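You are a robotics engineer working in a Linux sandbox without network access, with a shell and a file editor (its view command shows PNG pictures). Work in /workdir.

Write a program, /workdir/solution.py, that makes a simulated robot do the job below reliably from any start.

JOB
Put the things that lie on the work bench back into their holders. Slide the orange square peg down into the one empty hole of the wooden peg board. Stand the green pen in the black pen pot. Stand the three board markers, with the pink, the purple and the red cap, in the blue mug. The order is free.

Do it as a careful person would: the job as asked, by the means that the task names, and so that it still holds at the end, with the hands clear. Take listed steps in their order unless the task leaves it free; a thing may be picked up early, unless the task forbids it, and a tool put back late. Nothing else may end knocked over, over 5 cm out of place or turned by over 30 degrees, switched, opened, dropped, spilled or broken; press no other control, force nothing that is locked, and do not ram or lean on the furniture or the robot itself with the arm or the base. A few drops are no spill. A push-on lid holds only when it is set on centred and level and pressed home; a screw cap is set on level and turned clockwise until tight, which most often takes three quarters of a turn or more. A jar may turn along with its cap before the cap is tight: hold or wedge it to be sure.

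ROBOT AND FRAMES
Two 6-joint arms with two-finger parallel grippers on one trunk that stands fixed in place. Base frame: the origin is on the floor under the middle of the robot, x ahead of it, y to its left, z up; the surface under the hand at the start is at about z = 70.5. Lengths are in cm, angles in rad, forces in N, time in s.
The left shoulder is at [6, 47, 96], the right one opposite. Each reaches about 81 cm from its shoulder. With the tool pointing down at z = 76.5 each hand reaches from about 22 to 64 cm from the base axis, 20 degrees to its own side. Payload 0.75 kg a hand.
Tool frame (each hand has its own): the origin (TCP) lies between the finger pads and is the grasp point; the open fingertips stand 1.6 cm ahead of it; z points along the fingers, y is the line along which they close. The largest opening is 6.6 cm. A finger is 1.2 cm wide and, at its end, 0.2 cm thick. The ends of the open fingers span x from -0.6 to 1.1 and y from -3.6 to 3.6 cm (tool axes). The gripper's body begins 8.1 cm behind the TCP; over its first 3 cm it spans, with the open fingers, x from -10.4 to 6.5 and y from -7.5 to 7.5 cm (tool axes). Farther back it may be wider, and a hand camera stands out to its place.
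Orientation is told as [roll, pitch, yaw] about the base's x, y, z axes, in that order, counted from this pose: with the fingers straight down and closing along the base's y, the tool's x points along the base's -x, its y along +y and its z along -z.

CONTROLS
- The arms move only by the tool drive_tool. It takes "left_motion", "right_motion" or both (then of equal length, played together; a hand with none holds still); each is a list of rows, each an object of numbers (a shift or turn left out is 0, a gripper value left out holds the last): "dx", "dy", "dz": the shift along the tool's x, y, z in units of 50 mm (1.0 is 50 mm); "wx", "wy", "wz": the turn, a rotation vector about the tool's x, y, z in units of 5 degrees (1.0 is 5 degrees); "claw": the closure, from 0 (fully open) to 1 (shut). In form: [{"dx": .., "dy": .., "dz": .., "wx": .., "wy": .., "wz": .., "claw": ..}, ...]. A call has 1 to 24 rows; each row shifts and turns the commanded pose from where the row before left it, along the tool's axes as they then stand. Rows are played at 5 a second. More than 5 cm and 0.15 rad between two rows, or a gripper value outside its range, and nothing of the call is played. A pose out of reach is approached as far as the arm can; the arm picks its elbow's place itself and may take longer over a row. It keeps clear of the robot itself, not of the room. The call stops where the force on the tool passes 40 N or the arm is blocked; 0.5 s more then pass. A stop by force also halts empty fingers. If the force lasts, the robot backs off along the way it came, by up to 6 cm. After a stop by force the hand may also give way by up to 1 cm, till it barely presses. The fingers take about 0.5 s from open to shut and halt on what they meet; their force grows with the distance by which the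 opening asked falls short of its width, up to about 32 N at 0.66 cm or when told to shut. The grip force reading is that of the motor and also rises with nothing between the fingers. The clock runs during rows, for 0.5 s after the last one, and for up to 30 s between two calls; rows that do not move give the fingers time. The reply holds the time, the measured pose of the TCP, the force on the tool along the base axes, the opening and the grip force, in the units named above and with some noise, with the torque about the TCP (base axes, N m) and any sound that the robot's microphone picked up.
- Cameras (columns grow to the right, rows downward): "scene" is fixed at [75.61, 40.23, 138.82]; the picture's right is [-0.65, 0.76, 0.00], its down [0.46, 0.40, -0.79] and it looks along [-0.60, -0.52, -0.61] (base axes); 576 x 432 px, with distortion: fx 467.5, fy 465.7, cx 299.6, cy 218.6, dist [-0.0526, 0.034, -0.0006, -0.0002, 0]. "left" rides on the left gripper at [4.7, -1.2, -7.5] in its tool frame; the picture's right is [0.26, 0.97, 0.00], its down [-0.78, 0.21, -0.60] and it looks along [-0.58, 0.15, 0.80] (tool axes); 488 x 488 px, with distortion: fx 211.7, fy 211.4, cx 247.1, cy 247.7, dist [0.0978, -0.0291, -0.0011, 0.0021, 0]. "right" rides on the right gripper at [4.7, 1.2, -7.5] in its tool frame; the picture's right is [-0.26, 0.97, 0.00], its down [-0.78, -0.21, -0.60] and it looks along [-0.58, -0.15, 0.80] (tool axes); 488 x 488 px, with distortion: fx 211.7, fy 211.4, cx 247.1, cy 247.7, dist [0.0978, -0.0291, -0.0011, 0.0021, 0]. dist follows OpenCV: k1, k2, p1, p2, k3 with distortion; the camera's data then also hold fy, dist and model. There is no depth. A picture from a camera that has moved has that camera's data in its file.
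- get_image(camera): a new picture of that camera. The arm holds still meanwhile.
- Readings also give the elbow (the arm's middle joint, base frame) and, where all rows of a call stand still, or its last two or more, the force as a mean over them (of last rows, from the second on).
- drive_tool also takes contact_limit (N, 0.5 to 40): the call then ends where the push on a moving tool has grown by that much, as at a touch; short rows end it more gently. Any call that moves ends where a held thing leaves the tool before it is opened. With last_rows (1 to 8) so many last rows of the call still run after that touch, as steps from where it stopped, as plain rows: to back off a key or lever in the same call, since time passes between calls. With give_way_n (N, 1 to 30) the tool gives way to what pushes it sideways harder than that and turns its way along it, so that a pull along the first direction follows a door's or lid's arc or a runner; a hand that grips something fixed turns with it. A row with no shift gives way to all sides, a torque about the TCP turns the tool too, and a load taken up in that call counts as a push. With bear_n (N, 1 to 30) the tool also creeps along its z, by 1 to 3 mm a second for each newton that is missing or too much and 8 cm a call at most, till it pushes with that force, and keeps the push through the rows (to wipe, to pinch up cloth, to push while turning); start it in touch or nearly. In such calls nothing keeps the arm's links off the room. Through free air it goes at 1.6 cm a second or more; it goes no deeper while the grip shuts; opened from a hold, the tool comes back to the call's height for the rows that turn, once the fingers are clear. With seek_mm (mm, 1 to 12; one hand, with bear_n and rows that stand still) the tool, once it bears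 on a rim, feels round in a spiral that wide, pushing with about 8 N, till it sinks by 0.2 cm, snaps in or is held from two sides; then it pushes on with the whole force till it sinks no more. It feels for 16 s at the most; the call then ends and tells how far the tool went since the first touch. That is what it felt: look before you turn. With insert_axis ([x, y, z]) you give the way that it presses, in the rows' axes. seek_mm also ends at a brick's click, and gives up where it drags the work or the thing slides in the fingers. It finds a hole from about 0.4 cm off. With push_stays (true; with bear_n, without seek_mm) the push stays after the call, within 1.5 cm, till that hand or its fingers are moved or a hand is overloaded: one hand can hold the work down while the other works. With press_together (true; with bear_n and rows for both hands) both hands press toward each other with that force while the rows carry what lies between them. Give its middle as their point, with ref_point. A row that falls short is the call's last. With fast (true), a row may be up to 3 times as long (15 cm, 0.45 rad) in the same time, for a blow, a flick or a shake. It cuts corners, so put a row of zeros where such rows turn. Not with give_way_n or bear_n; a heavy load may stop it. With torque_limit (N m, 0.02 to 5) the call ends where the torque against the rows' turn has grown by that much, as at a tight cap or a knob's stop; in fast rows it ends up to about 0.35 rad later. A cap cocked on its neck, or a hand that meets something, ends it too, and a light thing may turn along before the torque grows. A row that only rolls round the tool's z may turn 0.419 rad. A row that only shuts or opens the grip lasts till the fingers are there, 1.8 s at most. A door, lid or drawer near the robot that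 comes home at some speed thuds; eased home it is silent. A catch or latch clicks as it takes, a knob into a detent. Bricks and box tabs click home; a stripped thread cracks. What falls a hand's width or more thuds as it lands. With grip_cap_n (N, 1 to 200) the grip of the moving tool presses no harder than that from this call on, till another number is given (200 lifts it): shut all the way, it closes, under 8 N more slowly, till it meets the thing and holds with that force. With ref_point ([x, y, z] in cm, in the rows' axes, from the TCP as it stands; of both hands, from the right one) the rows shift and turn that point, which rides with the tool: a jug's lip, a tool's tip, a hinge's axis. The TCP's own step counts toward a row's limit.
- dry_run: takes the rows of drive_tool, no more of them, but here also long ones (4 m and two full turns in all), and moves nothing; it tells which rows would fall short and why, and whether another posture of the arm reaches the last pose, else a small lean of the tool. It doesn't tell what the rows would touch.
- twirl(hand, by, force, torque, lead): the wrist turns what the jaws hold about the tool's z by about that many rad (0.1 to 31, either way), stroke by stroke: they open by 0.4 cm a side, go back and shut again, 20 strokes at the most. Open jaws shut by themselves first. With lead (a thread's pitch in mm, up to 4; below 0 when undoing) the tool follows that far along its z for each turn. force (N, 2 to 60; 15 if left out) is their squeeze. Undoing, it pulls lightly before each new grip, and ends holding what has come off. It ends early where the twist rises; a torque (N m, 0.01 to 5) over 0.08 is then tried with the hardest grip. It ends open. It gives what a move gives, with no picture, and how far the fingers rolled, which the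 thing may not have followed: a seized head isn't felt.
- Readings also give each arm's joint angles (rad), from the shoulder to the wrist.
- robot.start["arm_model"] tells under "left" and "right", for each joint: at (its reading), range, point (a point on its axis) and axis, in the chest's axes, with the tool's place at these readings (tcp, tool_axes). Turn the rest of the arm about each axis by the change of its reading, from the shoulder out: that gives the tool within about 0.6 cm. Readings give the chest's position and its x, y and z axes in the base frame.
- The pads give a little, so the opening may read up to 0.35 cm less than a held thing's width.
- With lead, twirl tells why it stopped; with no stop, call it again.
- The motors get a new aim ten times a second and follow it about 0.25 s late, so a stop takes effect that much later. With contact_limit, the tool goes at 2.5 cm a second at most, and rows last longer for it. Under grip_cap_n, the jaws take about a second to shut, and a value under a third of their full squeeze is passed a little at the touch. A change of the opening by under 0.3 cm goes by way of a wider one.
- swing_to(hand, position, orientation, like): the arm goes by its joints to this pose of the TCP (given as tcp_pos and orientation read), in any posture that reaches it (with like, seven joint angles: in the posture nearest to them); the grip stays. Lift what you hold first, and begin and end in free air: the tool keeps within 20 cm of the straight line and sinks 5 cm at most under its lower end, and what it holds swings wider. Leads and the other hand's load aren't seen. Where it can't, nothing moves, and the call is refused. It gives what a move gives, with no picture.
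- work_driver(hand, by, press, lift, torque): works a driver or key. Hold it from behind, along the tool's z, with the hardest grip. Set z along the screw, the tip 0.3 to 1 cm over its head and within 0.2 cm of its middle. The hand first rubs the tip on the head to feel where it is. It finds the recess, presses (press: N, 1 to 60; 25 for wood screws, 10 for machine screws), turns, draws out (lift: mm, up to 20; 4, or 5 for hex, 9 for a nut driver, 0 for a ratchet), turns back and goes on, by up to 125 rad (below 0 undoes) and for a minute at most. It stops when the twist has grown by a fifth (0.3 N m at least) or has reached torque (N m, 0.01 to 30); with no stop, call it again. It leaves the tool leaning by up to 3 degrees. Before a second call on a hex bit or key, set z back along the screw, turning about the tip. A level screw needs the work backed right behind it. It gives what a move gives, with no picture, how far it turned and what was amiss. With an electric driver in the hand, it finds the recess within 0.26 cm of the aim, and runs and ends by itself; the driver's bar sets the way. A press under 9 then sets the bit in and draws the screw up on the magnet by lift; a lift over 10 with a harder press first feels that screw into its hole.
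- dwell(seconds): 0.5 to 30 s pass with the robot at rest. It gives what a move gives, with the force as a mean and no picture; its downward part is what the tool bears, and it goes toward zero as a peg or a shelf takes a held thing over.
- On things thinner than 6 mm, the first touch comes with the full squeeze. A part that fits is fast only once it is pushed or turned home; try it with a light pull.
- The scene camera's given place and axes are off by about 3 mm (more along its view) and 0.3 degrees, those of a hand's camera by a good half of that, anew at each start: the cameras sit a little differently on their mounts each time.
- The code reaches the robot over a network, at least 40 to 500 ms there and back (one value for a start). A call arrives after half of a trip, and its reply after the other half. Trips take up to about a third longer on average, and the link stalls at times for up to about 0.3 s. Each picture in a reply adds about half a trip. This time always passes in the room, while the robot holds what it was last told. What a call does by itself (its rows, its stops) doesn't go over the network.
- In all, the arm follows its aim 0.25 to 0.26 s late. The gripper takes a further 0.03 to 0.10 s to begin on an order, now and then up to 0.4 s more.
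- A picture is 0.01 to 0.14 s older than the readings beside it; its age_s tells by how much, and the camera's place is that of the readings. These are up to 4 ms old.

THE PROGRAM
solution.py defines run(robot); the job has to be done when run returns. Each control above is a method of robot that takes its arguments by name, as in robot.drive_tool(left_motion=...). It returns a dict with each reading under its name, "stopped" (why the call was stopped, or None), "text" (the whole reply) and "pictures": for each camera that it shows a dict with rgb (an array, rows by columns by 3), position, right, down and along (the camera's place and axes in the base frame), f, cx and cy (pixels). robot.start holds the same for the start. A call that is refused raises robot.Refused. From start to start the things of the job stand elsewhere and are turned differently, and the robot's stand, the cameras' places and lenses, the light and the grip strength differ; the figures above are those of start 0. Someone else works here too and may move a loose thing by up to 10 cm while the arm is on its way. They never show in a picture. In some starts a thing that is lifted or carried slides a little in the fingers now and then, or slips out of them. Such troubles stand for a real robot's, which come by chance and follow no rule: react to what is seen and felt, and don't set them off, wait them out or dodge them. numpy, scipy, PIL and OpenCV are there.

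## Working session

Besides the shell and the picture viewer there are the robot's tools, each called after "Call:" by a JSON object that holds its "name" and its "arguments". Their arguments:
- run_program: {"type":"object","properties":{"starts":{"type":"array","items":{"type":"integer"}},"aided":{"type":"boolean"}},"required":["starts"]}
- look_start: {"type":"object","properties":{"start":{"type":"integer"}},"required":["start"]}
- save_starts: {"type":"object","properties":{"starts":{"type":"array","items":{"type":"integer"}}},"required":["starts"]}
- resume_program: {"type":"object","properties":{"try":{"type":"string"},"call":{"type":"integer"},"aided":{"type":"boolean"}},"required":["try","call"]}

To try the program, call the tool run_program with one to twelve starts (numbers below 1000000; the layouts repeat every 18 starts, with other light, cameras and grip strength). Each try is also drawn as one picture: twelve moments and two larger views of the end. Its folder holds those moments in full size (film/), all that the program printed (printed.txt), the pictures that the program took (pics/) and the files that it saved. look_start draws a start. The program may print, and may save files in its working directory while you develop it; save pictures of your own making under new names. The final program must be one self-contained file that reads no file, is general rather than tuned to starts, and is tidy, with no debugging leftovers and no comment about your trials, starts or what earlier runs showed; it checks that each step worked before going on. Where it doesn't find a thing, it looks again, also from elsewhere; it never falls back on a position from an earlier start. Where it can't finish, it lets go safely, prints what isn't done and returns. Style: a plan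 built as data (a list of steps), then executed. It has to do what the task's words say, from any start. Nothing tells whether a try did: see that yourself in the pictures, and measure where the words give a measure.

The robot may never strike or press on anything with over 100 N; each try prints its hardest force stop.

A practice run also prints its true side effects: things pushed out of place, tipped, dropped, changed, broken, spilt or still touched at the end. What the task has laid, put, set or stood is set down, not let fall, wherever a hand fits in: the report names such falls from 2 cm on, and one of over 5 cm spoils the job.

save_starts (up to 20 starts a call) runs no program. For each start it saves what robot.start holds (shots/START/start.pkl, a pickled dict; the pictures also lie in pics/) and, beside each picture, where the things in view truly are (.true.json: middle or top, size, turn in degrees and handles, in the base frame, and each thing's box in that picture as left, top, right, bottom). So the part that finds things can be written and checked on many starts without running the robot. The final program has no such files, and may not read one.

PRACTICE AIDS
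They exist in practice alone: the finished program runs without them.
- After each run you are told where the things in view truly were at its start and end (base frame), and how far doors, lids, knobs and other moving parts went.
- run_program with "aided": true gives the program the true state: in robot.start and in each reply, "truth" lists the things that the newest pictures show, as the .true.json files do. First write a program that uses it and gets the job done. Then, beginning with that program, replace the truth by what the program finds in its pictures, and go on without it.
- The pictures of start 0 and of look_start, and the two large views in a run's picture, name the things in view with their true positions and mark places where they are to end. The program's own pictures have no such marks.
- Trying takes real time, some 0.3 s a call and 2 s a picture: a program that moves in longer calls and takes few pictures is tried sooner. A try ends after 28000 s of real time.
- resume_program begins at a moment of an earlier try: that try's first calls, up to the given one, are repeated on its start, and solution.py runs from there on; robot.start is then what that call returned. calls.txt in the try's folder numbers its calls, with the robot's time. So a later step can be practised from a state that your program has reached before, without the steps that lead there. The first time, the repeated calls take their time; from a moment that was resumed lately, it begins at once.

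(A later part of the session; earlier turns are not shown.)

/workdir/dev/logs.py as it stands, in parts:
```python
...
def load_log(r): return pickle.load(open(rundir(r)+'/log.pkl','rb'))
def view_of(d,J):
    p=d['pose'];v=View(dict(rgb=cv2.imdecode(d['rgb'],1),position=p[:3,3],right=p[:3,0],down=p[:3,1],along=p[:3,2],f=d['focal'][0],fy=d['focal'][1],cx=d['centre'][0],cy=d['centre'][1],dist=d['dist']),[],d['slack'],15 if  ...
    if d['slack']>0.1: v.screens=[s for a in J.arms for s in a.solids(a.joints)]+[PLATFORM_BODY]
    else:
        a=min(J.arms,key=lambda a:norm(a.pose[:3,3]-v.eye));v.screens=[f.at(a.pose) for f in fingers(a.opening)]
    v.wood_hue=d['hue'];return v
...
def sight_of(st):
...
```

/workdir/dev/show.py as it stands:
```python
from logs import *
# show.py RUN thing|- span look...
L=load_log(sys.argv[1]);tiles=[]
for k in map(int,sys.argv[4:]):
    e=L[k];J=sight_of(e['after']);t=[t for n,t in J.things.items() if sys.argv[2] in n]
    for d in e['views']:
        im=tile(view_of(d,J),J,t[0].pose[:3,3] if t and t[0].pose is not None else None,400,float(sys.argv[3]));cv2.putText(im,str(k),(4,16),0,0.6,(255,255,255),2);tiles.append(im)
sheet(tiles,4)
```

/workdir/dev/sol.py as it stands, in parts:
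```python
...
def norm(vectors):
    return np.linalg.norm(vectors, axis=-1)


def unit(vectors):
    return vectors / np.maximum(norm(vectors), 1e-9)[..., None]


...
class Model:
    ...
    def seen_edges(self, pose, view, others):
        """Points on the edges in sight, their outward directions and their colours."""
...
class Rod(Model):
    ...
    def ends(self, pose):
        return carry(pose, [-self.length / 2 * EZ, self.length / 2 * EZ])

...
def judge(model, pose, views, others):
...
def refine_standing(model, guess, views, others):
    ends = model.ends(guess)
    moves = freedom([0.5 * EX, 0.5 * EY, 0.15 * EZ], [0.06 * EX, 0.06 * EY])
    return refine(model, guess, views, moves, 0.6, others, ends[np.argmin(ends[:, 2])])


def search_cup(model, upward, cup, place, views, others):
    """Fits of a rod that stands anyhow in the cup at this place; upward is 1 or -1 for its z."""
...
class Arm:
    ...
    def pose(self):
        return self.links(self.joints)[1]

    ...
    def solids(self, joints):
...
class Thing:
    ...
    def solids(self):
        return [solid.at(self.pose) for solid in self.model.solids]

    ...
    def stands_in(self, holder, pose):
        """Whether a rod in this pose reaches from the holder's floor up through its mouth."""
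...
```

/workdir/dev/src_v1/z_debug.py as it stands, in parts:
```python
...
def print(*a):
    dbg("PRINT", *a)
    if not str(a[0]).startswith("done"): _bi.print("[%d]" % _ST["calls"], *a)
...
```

```bash
cd /workdir/dev && sed -n '/^\[302/,$p' ../runs/025_start323/log.txt | grep -v calib | cut -c1-160; python show.py 025_start323 pen 30 37 38 39 40
```

```text
[302 753.9] look#33 1.8s green pen unseen; HOLD green pen d[0. 0. 0.] [0. 0. 0.]
[302 753.9] LET GO foot [51.05 23.09 71.49] width 1.11
[307 764.7] look#34 3.2s green pen unseen
[311 783.1] look#35 3.0s green pen unseen; purple marker unseen; red marker unseen
[312 783.1] look#36 2.6s green pen unseen; purple marker unseen; red marker unseen
[316 799.5] look#37 4.7s green pen unseen; red marker moved [ 1.44  0.49 -0.27]
[321 819.9] look#38 3.5s green pen unseen; red marker moved [-1.28  0.04  0.02]
[328 848.5] look#39 3.4s green pen unseen
[333 869.6] look#40 1.7s green pen unseen
[340 895.3] look#41 5.7s green pen unseen; red marker unseen
[343 908.4] look#42 3.5s green pen unseen
[350 934.5] look#43 2.5s green pen unseen
[354 948.0] look#44 2.7s green pen unseen
[357 956.7] look#45 3.6s green pen unseen
[361 971.3] look#46 1.6s green pen unseen
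[367 990.4] look#47 3.2s green pen unseen
[371 1004.6] look#48 2.7s green pen unseen
[374 1013.2] look#49 4.9s green pen unseen; red marker unseen
[378 1028.8] look#50 4.6s green pen moved [ 2.9   3.21 -0.39]; red marker moved [ 0.87 -0.42  0.04]
[380 1043.2] PRINT done: orange peg into the peg board
[380 1043.2] PRINT done: pink marker into the blue mug
[380 1043.2] PRINT done: purple marker into the blue mug
[380 1043.2] PRINT done: red marker into the blue mug
[380 1043.2] PRINT done: green pen into the pen pot
```

View /workdir/dev/a.png

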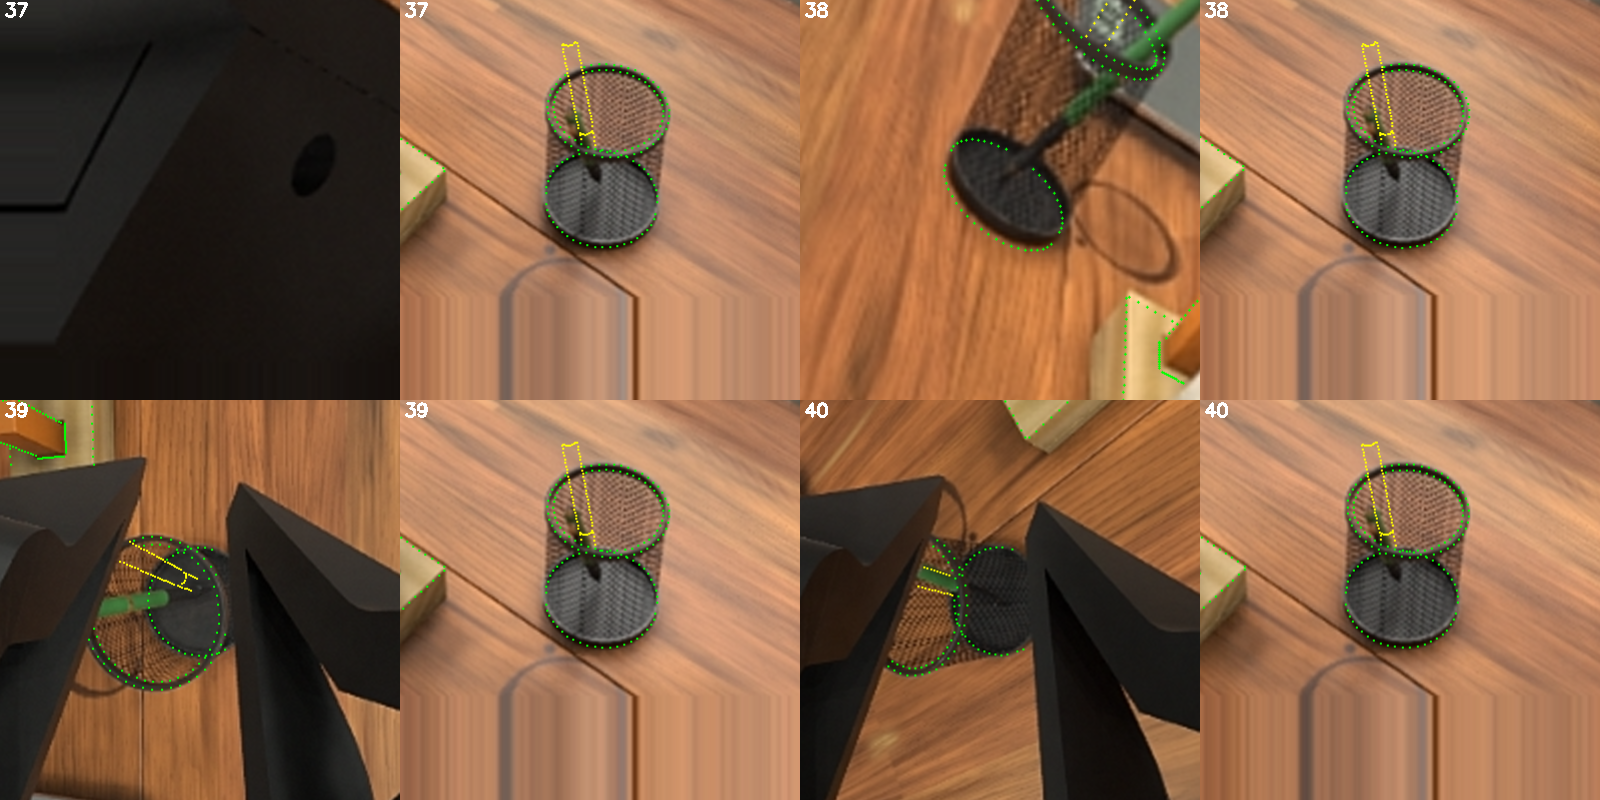

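```bash
cd /workdir/dev && cat > diag2.py <<'EOF'
from logs import *
L=load_log('025_start323');true=L[50]['after']['things']['green pen'][0]
print(true)
for k in range(35,51):
    e=L[k];J=sight_of(e['before']);t,h=J.things['green pen'],J.things['pen pot'];V=[view_of(d,J) for d in e['views']];o=J.sight.solids(t)
    f=refine_standing(t.model,true,V,o)
    per=[judge(t.model,f.pose,[v],o) for v in V]
    S=search_cup(t.model,1,h.model,h.pose[:3,3],V,o);b=max(S,key=lambda f:f.score)
    print(k,'true %.2f'%f.score,' per',['s%.2f f%.2f seen%.2f n%d ang%.0f'%(p.support,p.fill,p.seen,len(t.model.seen_edges(f.pose,v,o)[0]),np.degrees(np.arccos(abs(unit(v.eye-f.pose[:3,3])@f.pose[:3,2])))) for p,v in zip(per,V)],'best %.2f d%.1f'%(b.score,norm(t.model.ends(b.pose)-t.model.ends(true)).max()),t.stands_in(h,b.pose))
EOF
python diag2.py
```

```text
[[ 0.59  0.78  0.21 54.35]
 [-0.74  0.62 -0.25 24.91]
 [-0.33 -0.    0.94 78.07]
 [ 0.    0.    0.    1.  ]]
35 true 0.26  per ['s0.29 f0.00 seen0.41 n33 ang41'] best 0.27 d3.8 True
36 true 0.25  per ['s0.28 f0.00 seen0.41 n33 ang41'] best 0.27 d1.1 True
37 true 0.25  per ['s0.00 f0.00 seen0.00 n0 ang54', 's0.28 f-0.00 seen0.40 n32 ang41'] best 0.26 d1.2 True
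38 true 0.63  per ['s0.89 f0.85 seen0.44 n36 ang61', 's0.27 f0.00 seen0.40 n32 ang41'] best 0.65 d0.2 True
39 true 0.39  per ['s0.47 f0.36 seen0.61 n49 ang37', 's0.24 f0.00 seen0.44 n36 ang46'] best 0.61 d4.4 True
40 true 0.31  per ['s0.54 f-0.12 seen0.28 n22 ang43', 's0.27 f0.00 seen0.40 n32 ang42'] best 0.53 d5.8 True
41 true 0.26  per ['s0.00 f0.00 seen0.00 n0 ang54', 's0.28 f-0.00 seen0.41 n33 ang41'] best 0.28 d1.2 True
42 true 0.64  per ['s0.90 f0.86 seen0.44 n36 ang61', 's0.28 f0.00 seen0.41 n33 ang41'] best 0.65 d6.4 True
43 true 0.24  per ['s0.00 f0.00 seen0.00 n0 ang49', 's0.27 f0.00 seen0.41 n33 ang41'] best 0.26 d0.6 True
44 true 0.24  per ['s0.00 f0.00 seen0.00 n0 ang53', 's0.26 f0.00 seen0.40 n32 ang41'] best 0.26 d0.5 True
45 true 0.25  per ['s0.00 f0.00 seen0.00 n5 ang38', 's0.27 f0.00 seen0.41 n33 ang41'] best 0.40 d2.0 True
46 true 0.32  per ['s0.36 f0.17 seen0.59 n48 ang56', 's0.26 f0.00 seen0.41 n33 ang45'] best 0.62 d4.0 True
47 true 0.26  per ['s0.00 f0.00 seen0.00 n0 ang56', 's0.29 f0.00 seen0.41 n33 ang41'] best 0.27 d1.2 True
48 true 0.26  per ['s0.00 f0.00 seen0.00 n0 ang58', 's0.29 f0.00 seen0.41 n33 ang41'] best 0.27 d1.1 True
49 true 0.26  per ['s0.00 f0.00 seen0.00 n0 ang45', 's0.29 f0.00 seen0.41 n33 ang41'] best 0.26 d1.2 True
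50 true 0.67  per ['s0.86 f0.83 seen0.62 n51 ang59', 's0.28 f0.00 seen0.41 n33 ang41'] best 0.68 d0.1 True
```

```bash
cd /workdir; grep -c . /tmp/mc2_?.txt; grep FAILED /tmp/mc2_?.txt; pgrep -af mc2.py; wc -l src/*.py; cat src/e_sight.py
```

```text
/tmp/mc2_a.txt:101
/tmp/mc2_b.txt:92
/tmp/mc2_b.txt:15 36s FAILED peg Rnone Rnone none Rnone Rnone none Rnone Rnone none Rnone Rnone none Rnone Rnone none Rnone Rnone none Rnone Rnone none Rnone Rnone none | pink r+1 a90 0.0/0.0 | purple r+1 a90 1.3/0.7 | red r+1 a64 0.5/0.4 | pen l-1 a80 1.6/0.0
/tmp/mc2_b.txt:1 212s FAILED peg l-1 a25 0.1/0.4 | pink r+1 a90 0.0/0.0 | purple r+1 a90 1.1/1.2 | red r+1 a64 0.6/0.3 | pen Rnone Rnone none Rnone Rnone none Rnone Rnone none Rnone Rnone none Rnone Rnone none Rnone Rnone none Rnone Rnone none Rnone Rnone none
/tmp/mc2_b.txt:8 123s FAILED peg Rnone Rnone none Rnone Rnone none Rnone Rnone none Rnone Rnone none Rnone Rnone none Rnone Rnone none Rnone Rnone none Rnone Rnone none | pink r+1 a90 0.0/0.1 | purple R r+1 a80 0.1/0.2 | red r+1 a80 0.1/0.5 | pen R r-1 a72 2.2/0.0
   171 src/a_geometry.py
   246 src/b_pictures.py
   526 src/c_models.py
   267 src/d_arms.py
   228 src/e_sight.py
   279 src/f_planner.py
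   371 src/g_job.py
    68 src/z_debug.py
  2156 total
# ---------------------------------------------------------------- keeping track of the things

@dataclass(eq=False)
class Thing:
    name: str
    model: Model
    pose: np.ndarray = None     # None while it is lost
    holder: "Thing" = None      # the holder in which it stands
    fresh: bool = False         # whether the last look for it showed it
    not_at: tuple = ()          # poses at which a hand came for it in vain

    @property
    def is_known(self):
        return self.fresh and not (isinstance(self.model, Board) and self.model.empty is None)

    def solids(self):
        return [solid.at(self.pose) for solid in self.model.solids]

    def spheres(self, pose=None):
        pose = self.pose if pose is None else pose
        return np.c_[carry(pose, self.model.spheres[:, :3]), self.model.spheres[:, 3]]

    def may_be_at(self, pose, views):
        """Where a hand came for it in vain, only a hand's camera is believed."""
        return (all(apart(pose, other) > 3 for other in self.not_at)
                or any(view.sees(self.spheres(pose)[:, :3]).mean() > 0.6 for view in views[:-1]))

    def stands_in(self, holder, pose):
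        """Whether a rod in this pose reaches from the holder's floor up through its mouth."""
        foot, head = sorted(self.model.ends(inverse(holder.pose) @ pose), key=lambda end: end[2])
        model = holder.model
        at_mouth = foot + (head - foot) * (model.height - foot[2]) / max(head[2] - foot[2], 1)
        if isinstance(model, Board):
            return (model.empty is not None and foot[2] < model.floor + 0.6
                    and norm(at_mouth[:2] - (0, model.empty)) < 0.8)
        return (foot[2] < model.floor + 2 and head[2] > model.height
                and max(norm(foot[:2]), norm(at_mouth[:2])) < model.inner - self.model.radius + 0.7)


def overlap(spheres, others):
    gaps = norm(spheres[:, None, :3] - others[:, :3]) - spheres[:, None, 3] - others[:, 3]
    return (gaps.min(1) < -0.6).mean()


class Sight:
    """Takes pictures; learns from them where the hands and the things are."""

    def __init__(self, robot, arms, things):
        self.robot, self.arms, self.things = robot, arms, things
        self.calibration = Calibration(arms)
        self.hues = {name: [] for name in ("scene", "left", "right")}
        self.grain = None

    def picture(self, camera):
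        return self.robot.get_image(camera=camera)["pictures"][camera]

    def with_known_hue(self, camera, view):
        if view.wood.mean() > 0.12 or not self.hues[camera]:
            self.hues[camera].append(view.hue_of_wood())
        view.wood_hue = np.nanmedian(self.hues[camera], 0)
        return view

    def scene_view(self):
        screens = [solid for arm in self.arms for solid in arm.solids(arm.joints)]
        view = View(self.picture("scene"), screens + [PLATFORM_BODY], slack=0.2)
        view.pose = self.calibration.off_map(view.pose)
        return self.with_known_hue("scene", view)

    def hand_view(self, arm, picture=None):
        view = View(picture or self.picture(arm.hand), slack=0.03, good_up_to=15)
        joints = backward(arm.side, view.pose @ inverse(arm.mount))

        def place_view(pose):
            tool = pose @ inverse(arm.mount @ arm.mount_error)
            view.pose, view.screens = pose, [finger.at(tool) for finger in fingers(arm.opening)]

        place_view(self.calibration.onto_map(arm.camera(joints)))
        found = self.grain.locate(view, 8 if len(self.calibration.samples[arm]) < 2 else 2)
        if found:
            self.calibration.add(arm, joints, *found)
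        place_view(arm.camera(joints))
        return self.with_known_hue(arm.hand, view)

    def is_calibrated(self, arm):
        return len(self.calibration.samples[arm]) >= 4

    def solids(self, *without):
        return [solid for thing in self.things if thing.pose is not None and thing not in without
                for solid in thing.solids()]

    def look(self, arm=None):
        views = ([self.hand_view(arm)] if arm else []) + [self.scene_view()]
        self.update(views)
        return views

    def update(self, views):
        held = [arm.load for arm in self.arms]
        for arm in self.arms:
            if arm.load:
                self.follow_held(arm, views)
        resting = [thing for thing in self.things if thing not in held and not thing.holder]
        fits = {thing: self.follow_resting(thing, views) for thing in resting}
        self.find_again({thing: fits[thing] for thing in resting if not thing.fresh}, views)
        for holder in self.holders():
            self.follow_contents(holder, views)
            if holder.fresh:
                self.find_details(holder, views)
        self.find_again({thing: Fit(thing.pose, 0, 0, 0) for thing in self.things
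                         if thing.holder and not thing.fresh}, views)

    def holders(self):
        return [thing for thing in self.things
                if not isinstance(thing.model, Rod) and thing.pose is not None]

    def contents(self, holder):
        return [thing for thing in self.things if thing.holder is holder]

    def move(self, thing, pose):
        for content in self.contents(thing):
            content.pose = pose @ inverse(thing.pose) @ content.pose
            content.fresh &= bool(apart(pose, thing.pose) < 2)
        thing.pose, thing.fresh, thing.holder = pose, True, None
        if isinstance(thing.model, Rod):
            thing.holder = next((h for h in self.holders() if thing.stands_in(h, pose)), None)

    def follow_resting(self, thing, views):
        """Updates a thing that is about where it was; gives its fit there."""
        thing.fresh = False
        if thing.pose is None:
            return None
        model, others = thing.model, self.solids(thing)
        if len(views) > 1 and not model.is_on_bench(thing.pose):
            fit = refine_aslant(model, thing.pose, views, others, 0.6)
        else:
            fit = refine(model, thing.pose, views, on_bench(model, 0.7), 0.7, others)
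        if fit.score > SURE and thing.may_be_at(fit.pose, views):
            self.move(thing, fit.pose)
        return fit

    def offers(self, thing, at_old_place, views, others):
        """Places where the thing may be now, each with the margin by which it convinces."""
        model = thing.model
        gone = at_old_place is None or at_old_place.seen > 0.45
        fits = [fit for view in views for fit in search(model, view, views, others)
                if fit.seen > (0.45 if gone else 0.7)]
        needed = LIKELY if gone else SURE
        # In one picture a standing peg can look like a lying one; standing is the safer guess.
        offers = [(fit.score - needed - 0.1 * model.is_toppled(fit.pose), fit.pose) for fit in fits]
        if gone and at_old_place:
            offers.append((at_old_place.score - LIKELY + 0.05 * (at_old_place.score > LIKELY),
                           at_old_place.pose))
        best = max([margin for margin, _ in offers], default=0)
        if gone and isinstance(model, Rod) and best < SURE - LIKELY - 0.04:
            fits = search_aslant(model, views, others) if len(views) > 1 else []
            for cup, upward in product(self.holders(), (1, -1) if best <= 0 else ()):
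                if isinstance(cup.model, Cup):
                    fits += search_cup(model, upward, cup.model, cup.pose[:3, 3], views, others)
            offers += [(fit.score - LIKELY - 0.08, fit.pose) for fit in fits if fit.seen > 0.4]
        return offers

    def find_again(self, lost, views):
        """Searches all views for the lost things and gives each the best place that is free."""
        others = self.solids(*lost)
        offers = [(margin, thing, pose) for thing in lost
                  for margin, pose in self.offers(thing, lost[thing], views, others)
                  if margin > 0 and thing.may_be_at(pose, views)]
        for _, thing, pose in sorted(offers, key=lambda offer: -offer[0]):
            taken = [other.spheres() for other in self.things if other.pose is not None
                     and other.holder is not thing and (other.fresh or other not in lost)]
            if not thing.fresh and all(overlap(thing.spheres(pose), room) < 0.2 for room in taken):
                self.move(thing, pose)

    def find_details(self, holder, views):
        model, others = holder.model, self.solids(holder)
        if isinstance(model, Mug):
            holder.pose = model.oriented(holder.pose, views, others)
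        if isinstance(model, Board) and not self.contents(holder):
            votes = model.emptiness(holder.pose, views, others)
            if np.diff(np.sort(votes))[-1] > 0.25 and model.HOLES[np.argmax(votes)] != model.empty:
                holder.model = Board(model.HOLES[np.argmax(votes)])

    def follow_contents(self, holder, views):
        """Updates what stands in a holder; a rod in a cup may have leaned over to anywhere."""
        contents = self.contents(holder)
        if (all(thing.fresh for thing in contents)
                and all(norm((arm.pose - holder.pose)[:2, 3]) > 12 for arm in self.arms)):
            return
        fits = {thing: refine_standing(thing.model, thing.pose, views, self.solids(thing))
                for thing in contents}
        doubtful = [thing for thing in contents
                    if fits[thing].score < SURE or not thing.stands_in(holder, fits[thing].pose)]
        for thing in contents:
            thing.fresh = thing not in doubtful
            if thing.fresh:
                thing.pose = fits[thing].pose
        found = [(thing, fits[thing], 0.04) for thing in doubtful]
        if holder.fresh and isinstance(holder.model, Cup):
            place, others = holder.pose[:3, 3], self.solids(*doubtful)
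            found += [(thing, fit, 0) for thing in doubtful for fit in search_cup(
                thing.model, np.sign(thing.pose[2, 2]), holder.model, place, views, others)]
        found.sort(key=lambda offer: offer[1].score + 0.3 * offer[1].seen + offer[2], reverse=True)
        for thing, fit, _ in found:
            taken = [other.spheres() for other in contents if other.fresh]
            if (not thing.fresh and fit.score > LIKELY and thing.stands_in(holder, fit.pose)
                    and all(overlap(thing.spheres(fit.pose), room) < 0.4 for room in taken)):
                thing.pose, thing.fresh = fit.pose, True

    def follow_held(self, arm, views):
        """Measures how the held thing sits between the fingers."""
        thing, tool = arm.load, arm.pose
        thing.pose = tool @ inverse(arm.grip)
        fit = fit_held(thing.model, thing.pose, tool, views, self.solids(thing))
        thing.fresh = fit.score > LIKELY
        if thing.fresh:
            thing.pose, arm.grip = fit.pose, inverse(fit.pose) @ tool

    def look_closely(self, arm, holder):
        """Measures the held thing against the holder beside it, on which the views are pinned."""
        views = self.look(arm)
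        moves = on_bench(holder.model, 0.3)
        fit = refine(holder.model, holder.pose, views, moves, 0.3, self.solids(holder))
        if fit.score > LIKELY:
            holder.pose = fit.pose
            for view, shift in zip(views, fit.shifts):
                view.centre, view.slack = view.centre + shift, 0.04
            self.follow_held(arm, views)
```

```bash
cd /workdir; cat src/g_job.py
```

```text
# ---------------------------------------------------------------- the job

# Poses of the left tool as (place, heading, tilt, roll); the right one's are mirrored.
PARKINGS = (((14, 26, 102), -1.2, 0.0, 0.0), ((30, 57, 102), 0.4, 0.0, 0.0))
VIEWPOINTS = (((33, 16, 95), -0.85, 0.0, 1.5), ((36, 22, 95), -0.7, 0.0, -1.4),
              ((44, 8, 97), -0.8, 0.6, -2.5), ((30, 12, 96), -0.9, 0.0, 0.3),
              ((48, 22, 98), -0.5, 0.5, 2.4), ((28, 32, 97), -0.6, 0.0, -0.4))


def posture(arm, place, heading, tilt, roll):
    turn = (about(EZ, heading * arm.side) @ about(EY, -tilt) @ FINGERS_DOWN
            @ about(EZ, roll * arm.side))
    return backward(arm.side, frame(turn, np.multiply(place, (1, arm.side, 1))))


def parking(arm, eye):
    """Of the joint angles to wait in, those that hide least of the bench from this eye."""
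    bench = corners(np.arange(24, 62, 2), np.arange(-40, 41, 2), [BENCH + 2])

    def hidden(joints):
        return np.any([solid.hides(eye, bench, 1.0) for solid in arm.solids(joints)], 0).sum()

    return min((posture(arm, *place) for place in PARKINGS), key=hidden)


def foot_in_tool(arm):
    """The lower end of the held thing, in the tool's axes."""
    return carry(inverse(arm.grip), -np.sign(arm.grip[2, 3]) * arm.load.model.length / 2 * EZ)


def is_holding(arm):
    return bool(arm.load) and arm.opening > 0.12


class Job:
    def __init__(self, robot):
        self.robot = robot
        self.arms = [Arm(robot, "left"), Arm(robot, "right")]
        self.things = {name: Thing(name, model) for name, model in (
            ("peg board", Board()), ("blue mug", Mug()), ("pen pot", Pot()),
            ("orange peg", Peg()), ("green pen", Pen()),
            ("pink marker", Marker("reddish", "pink")),
            ("purple marker", Marker("purple", "purple")),
            ("red marker", Marker("reddish", "red")))}
        self.sight = Sight(robot, self.arms, list(self.things.values()))
        self.planner = Planner(self.sight)
        eye = View(robot.start["pictures"]["scene"]).eye
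        self.parking = {arm: parking(arm, eye) for arm in self.arms}
        self.headroom = {}      # for an arm that has gone down: the height at which it is clear

    # -------- getting about

    def travel(self, arm, joints):
        self.park(but=arm)
        self.go(arm, joints)

    def go(self, arm, joints):
        self.rise(arm)
        if not arm.aim_known:
            arm.swing(arm.joints - arm.lag.mean(0))
        arm.follow(self.planner.route(arm, joints))

    def rise(self, arm):
        height = self.headroom.pop(arm, 0) - arm.pose[2, 3]
        if height > 0.5:
            arm.slide(shifted(arm.pose, height * EZ))

    def park(self, but=None):
        for arm, joints in self.parking.items():
            if arm is not but and np.abs(arm.joints - joints).max() > 0.2:
                self.go(arm, joints)

    # -------- looking

    def get_to_know_bench(self):
        for arm in self.arms:
            arm.swing(self.parking[arm])
        view = self.sight.scene_view()
        self.sight.grain = GrainMap(view)
        self.sight.update([view])
        for arm in reversed(self.arms):
            self.sight.hand_view(arm, self.robot.start["pictures"][arm.hand])
            for viewpoint in VIEWPOINTS:
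                if not self.sight.is_calibrated(arm):
                    self.travel(arm, posture(arm, *viewpoint))
                    view = self.sight.hand_view(arm)
            if not self.sight.is_calibrated(arm):
                raise Trouble(f"the {arm.hand} camera does not recognise the bench")
            self.sight.update([view, self.sight.scene_view()])

    def viewpoints(self, things):
        """Arms and joint angles to look from: down at where the things were, then all round."""
        places = [thing.pose[:3, 3] for thing in things if thing.pose is not None]
        for place, turn in product(places, (0, 1.2)):
            for arm in sorted(self.arms, key=lambda arm: -arm.side * place[1]):
                joints = self.planner.overlook(arm, place, turn)
                if joints is not None:
                    yield arm, joints
                    break
        for arm in self.arms:
            for viewpoint in VIEWPOINTS[:4]:
                yield arm, posture(arm, *viewpoint)

    def find(self, *things):
        """Looks from more and more places till each of the things has been seen."""
        missing = set(things)

        def look(arm=None):
            self.sight.look(arm)
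            missing.difference_update(thing for thing in things if thing.is_known)
            return not missing

        if look():
            return
        self.park()
        if look():
            return
        for arm, joints in self.viewpoints(list(missing)):
            with suppress(NoWay):
                self.travel(arm, joints)
                if look(arm):
                    return
        for thing in missing:
            thing.holder = None
        raise Trouble("cannot find the " + " or the ".join(thing.name for thing in missing))

    # -------- taking and leaving

    def take(self, thing, reach, seats):
        """Picks up a thing that is to be left on one of the seats."""
        arm, planned_for = reach.arm, thing.pose
        self.travel(arm, arm.solve(reach.raised(reach.rise)))
        arm.open_to(reach.opening)
        self.sight.look(arm)
        if not thing.fresh or apart(thing.pose, planned_for) > 4:
            thing.not_at += (planned_for,)
            raise Trouble(f"the {thing.name} is not where it was")
        planned, reach = reach, self.planner.take(arm, thing, reach.grip, near=reach.pose)
        if not reach or not self.planner.leave(arm, thing, reach.grip, seats):
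            self.planner.failures.append(planned.pose)
            raise Trouble(f"the planned grip does not suit the {thing.name}")
        self.headroom[arm] = reach.pose[2, 3] + reach.rise
        arm.slide(reach.raised(3.5))
        arm.settle(TCP, reach.raised(3.5)[:3, 3], 0.15, 0.4)
        arm.slide(reach.raised(0.5), 0.7)
        arm.settle(TCP, reach.raised(0.5)[:3, 3], 0.15, 0.25)
        # Only fingertips that touch the bench get round something as thin as the pen.
        arm.touch_down(reach.pose[:3, 3] - max(0.85 - thing.model.radius, 0) * EZ)
        if apart(arm.pose, reach.pose) > 0.8:
            self.planner.failures.append(reach.pose)
            raise Trouble(f"the hand did not get down to the {thing.name}")
        arm.open_to(2 * thing.model.radius + 0.2)
        # As the fingers of a leaning hand close, the lower one rises from the bench.
        risen = abs(arm.pose[2, 1]) * (reach.opening - arm.opening) / 2
        if risen > 0.1:
            arm.touch_down(arm.pose[:3, 3] - risen * EZ)
        grip = reach.grip @ inverse(reach.pose) @ arm.pose
        arm.open_to(0, 2)
        if not -0.5 < arm.opening - 2 * thing.model.radius < 0.4:
            arm.open_to(reach.opening)
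            self.planner.failures.append(reach.pose)
            raise Trouble(f"the fingers missed the {thing.name}")
        arm.load, arm.grip, thing.holder = thing, shifted(grip, -grip[1, 3] * EY), None
        self.planner.snags.clear()
        self.rise(arm)

    def aim_at(self, arm, seats, **preference):
        if not is_holding(arm):
            raise Trouble(f"the {arm.load.name} slipped out")
        reach = self.planner.leave(arm, arm.load, arm.grip, seats, **preference)
        if not reach:
            raise Trouble(f"no way to put down the {arm.load.name} as it is held")
        return reach

    def bring_over(self, arm, seats_now, holder=None):
        """Carries the held thing above a seat, and looks till both are found as expected."""
        reach = self.aim_at(arm, seats_now())
        for pull in (0.15, 0.3, 0.6, 1.2, 2.4):
            self.travel(arm, arm.solve(reach.raised(reach.rise)))
            self.sight.look(arm)
            if holder and not holder.fresh:
                self.find(holder)
                holder = None
            reach = self.aim_at(arm, seats_now(), near=reach.pose, pull=pull)
            if apart(reach.raised(reach.rise), arm.pose) < 3:
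                self.headroom[arm] = reach.pose[2, 3] + reach.rise
                return reach
        raise Trouble(f"the {arm.load.name} does not come to rest above its place")

    def lower(self, arm, reach, height):
        """Goes straight down in stages to this height above the seat; stops at an obstacle."""
        foot, start = foot_in_tool(arm), arm.pose[2, 3] - reach.pose[2, 3]
        for level in np.linspace(start, height, int(abs(start - height) / 1.3) + 2):
            goal, lag = carry(reach.raised(level), foot), arm.lag.copy()
            arm.slide(reach.raised(level), 0.8)
            arm.settle(foot, goal, 0.25, 0.3, 2)
            if norm(carry(arm.pose, foot) - goal) > 0.6:
                arm.lag = lag
                self.planner.failures.append(reach.pose)
                self.planner.snags.append(carry(arm.pose, foot))
                raise Trouble(f"the {arm.load.name} met something on its way down")

    def let_go(self, arm, opening):
        thing = arm.load
        thing.pose = arm.pose @ inverse(arm.grip)
        arm.open_to(opening, 4)
        arm.load = None
        axis = thing.pose[:3, 2] * np.sign(thing.pose[2, 2])
        arm.slide(shifted(arm.pose, 4 * (axis if axis[2] > 0.8 else EZ)), 0.7)
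        self.rise(arm)

    def lay_down(self, arm, seats=None):
        thing = arm.load
        seats = seats or self.planner.seats_on_bench(thing)
        reach = self.bring_over(arm, lambda: seats)
        self.lower(arm, reach, 0)
        self.let_go(arm, reach.opening)
        thing.pose = thing.model.at_rest(thing.pose)

    def lower_into_cup(self, arm, cup, reach):
        self.lower(arm, reach, 0)
        self.sight.look(arm)
        foot = carry(inverse(cup.pose) @ arm.pose, foot_in_tool(arm))
        if not is_holding(arm) or norm(foot[:2]) > cup.model.inner or foot[2] > cup.model.floor + 2:
            raise Trouble(f"the {arm.load.name} did not get down into the {cup.name}")

    def lower_into_hole(self, arm, board, reach):
        depth = board.model.height - board.model.floor - 0.1
        for bias in (0 * EX, 0 * EX, *(0.13 * circle(4))):
            self.lower(arm, reach, depth + 0.8)
            self.sight.look_closely(arm, board)
            reach = self.aim_at(arm, self.planner.seats_in(board, arm.load), near=reach.pose)
            if apart(reach.raised(depth + 0.8), arm.pose) > 2:
                raise Trouble(f"the {board.name} is not where it was")
            foot = foot_in_tool(arm)
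            mouth = carry(reach.raised(depth), foot) + bias
            arm.slide(reach.raised(depth + 0.6), 0.3)
            arm.settle(foot, mouth + 0.25 * EZ, 0.05, 0.1, 8)
            for level in (-0.1, -0.45, -0.9):
                arm.nudge(foot, mouth + level * EZ, free=False)
            if carry(arm.pose, foot)[2] < mouth[2] - 0.55:
                for level in (-1.5, -2.1, -depth):
                    arm.nudge(foot, mouth + level * EZ, free=False)
                if carry(arm.pose, foot)[2] < mouth[2] - depth + 0.5:
                    return
        raise Trouble(f"the {arm.load.name} does not go into the hole")

    def insert(self, arm, holder):
        """Sets the held thing into the holder; where it does not get down, rises and aims anew."""
        thing = arm.load
        lower = self.lower_into_hole if thing.model.square else self.lower_into_cup
        for tries_left in (2, 1, 0):
            reach = self.bring_over(arm, lambda: self.planner.seats_in(holder, thing), holder)
            try:
                lower(arm, holder, reach)
                break
            except Trouble:
                if not tries_left or not is_holding(arm):
                    raise
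        self.let_go(arm, reach.opening)
        thing.holder = holder
        self.sight.look(arm)

    def shift_over(self, thing, holder):
        """Lays a thing that no hand can bring straight to its holder where one can."""
        seats = self.planner.seats_on_the_way(thing, holder)
        grips = thing.model.grips + [(1, thing.model.length / 2 - 0.5, 0.0)]
        reach = self.planner.transfer(thing, seats, grips)
        if reach:
            self.take(thing, reach, seats)
            self.lay_down(reach.arm, seats)
            self.park()

    def put(self, thing, holder):
        for bound in (8, 12, np.inf):
            self.find(thing, holder)
            if thing.holder is holder:
                return
            seats = self.planner.seats_in(holder, thing)
            reach = self.planner.transfer(thing, seats, thing.model.grips, bound)
            if reach:
                self.take(thing, reach, seats)
                self.insert(reach.arm, holder)
                if thing.holder is not holder:
                    raise Trouble(f"the {thing.name} did not stay in the {holder.name}")
                return
            if bound < np.inf:
                self.shift_over(thing, holder)
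        raise Trouble(f"no hand can bring the {thing.name} to the {holder.name}")

    def review(self):
        """With the hands clear, looks anew for all that has been put into a holder."""
        self.park()
        stowed = [thing for thing in self.things.values() if thing.holder]
        for thing in stowed:
            thing.fresh = False
        self.find(*stowed)

    # -------- when something goes wrong

    def set_down(self, arm):
        """Lowers the held thing where it is, till it rests on something, and lets go."""
        self.headroom[arm] = arm.pose[2, 3]
        for _ in range(30):
            goal = shifted(arm.pose, -EZ)
            room = min(lowest(goal, fingers(arm.opening) + arm.body),
                       lowest(goal @ inverse(arm.grip), arm.load.model.solids)) - BENCH
            if room < -0.5 or not arm.settle(TCP, goal[:3, 3], 0.6, 0.5, 2):
                break
        self.let_go(arm, 2 * arm.load.model.radius + 1.2)

    def free_hands(self):
        """Puts down what a hand still holds and gets both hands clear."""
        for arm in self.arms:
            for remedy in (self.rise, self.lay_down, self.lay_down, self.set_down, None):
                if arm.load and not is_holding(arm):
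                    arm.load.pose, arm.load = None, None
                if remedy and (arm.load or arm in self.headroom):
                    with suppress(Trouble, self.robot.Refused):
                        remedy(arm)

    def attempt(self, action, *arguments):
        """Carries out an action; tells whether it went through. The hands are empty after it."""
        try:
            action(*arguments)
            return True
        except (Trouble, self.robot.Refused) as trouble:
            print(f"trouble: {trouble}")
            self.free_hands()
            return False


@dataclass
class Step:
    thing: str
    holder: str

    def __str__(self):
        return f"{self.thing} into the {self.holder}"


PLAN = [
    Step("orange peg", "peg board"),
    Step("pink marker", "blue mug"),
    Step("purple marker", "blue mug"),
    Step("red marker", "blue mug"),
    Step("green pen", "pen pot"),
]
ROUNDS, TRIES = 4, 2


def run(robot):
    job = Job(robot)
    things = job.things

    def open_steps():
        return [step for step in PLAN if things[step.thing].holder is not things[step.holder]]

    def persist(action, *arguments):
        return any(job.attempt(action, *arguments) for _ in range(TRIES))

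    if persist(job.get_to_know_bench):
        for _ in range(ROUNDS):
            for step in open_steps():
                persist(job.put, things[step.thing], things[step.holder])
            job.attempt(job.review)
            if not open_steps():
                break
    persist(job.park)
    for step in PLAN:
        print("NOT done:" if step in open_steps() else "done:", step)
```

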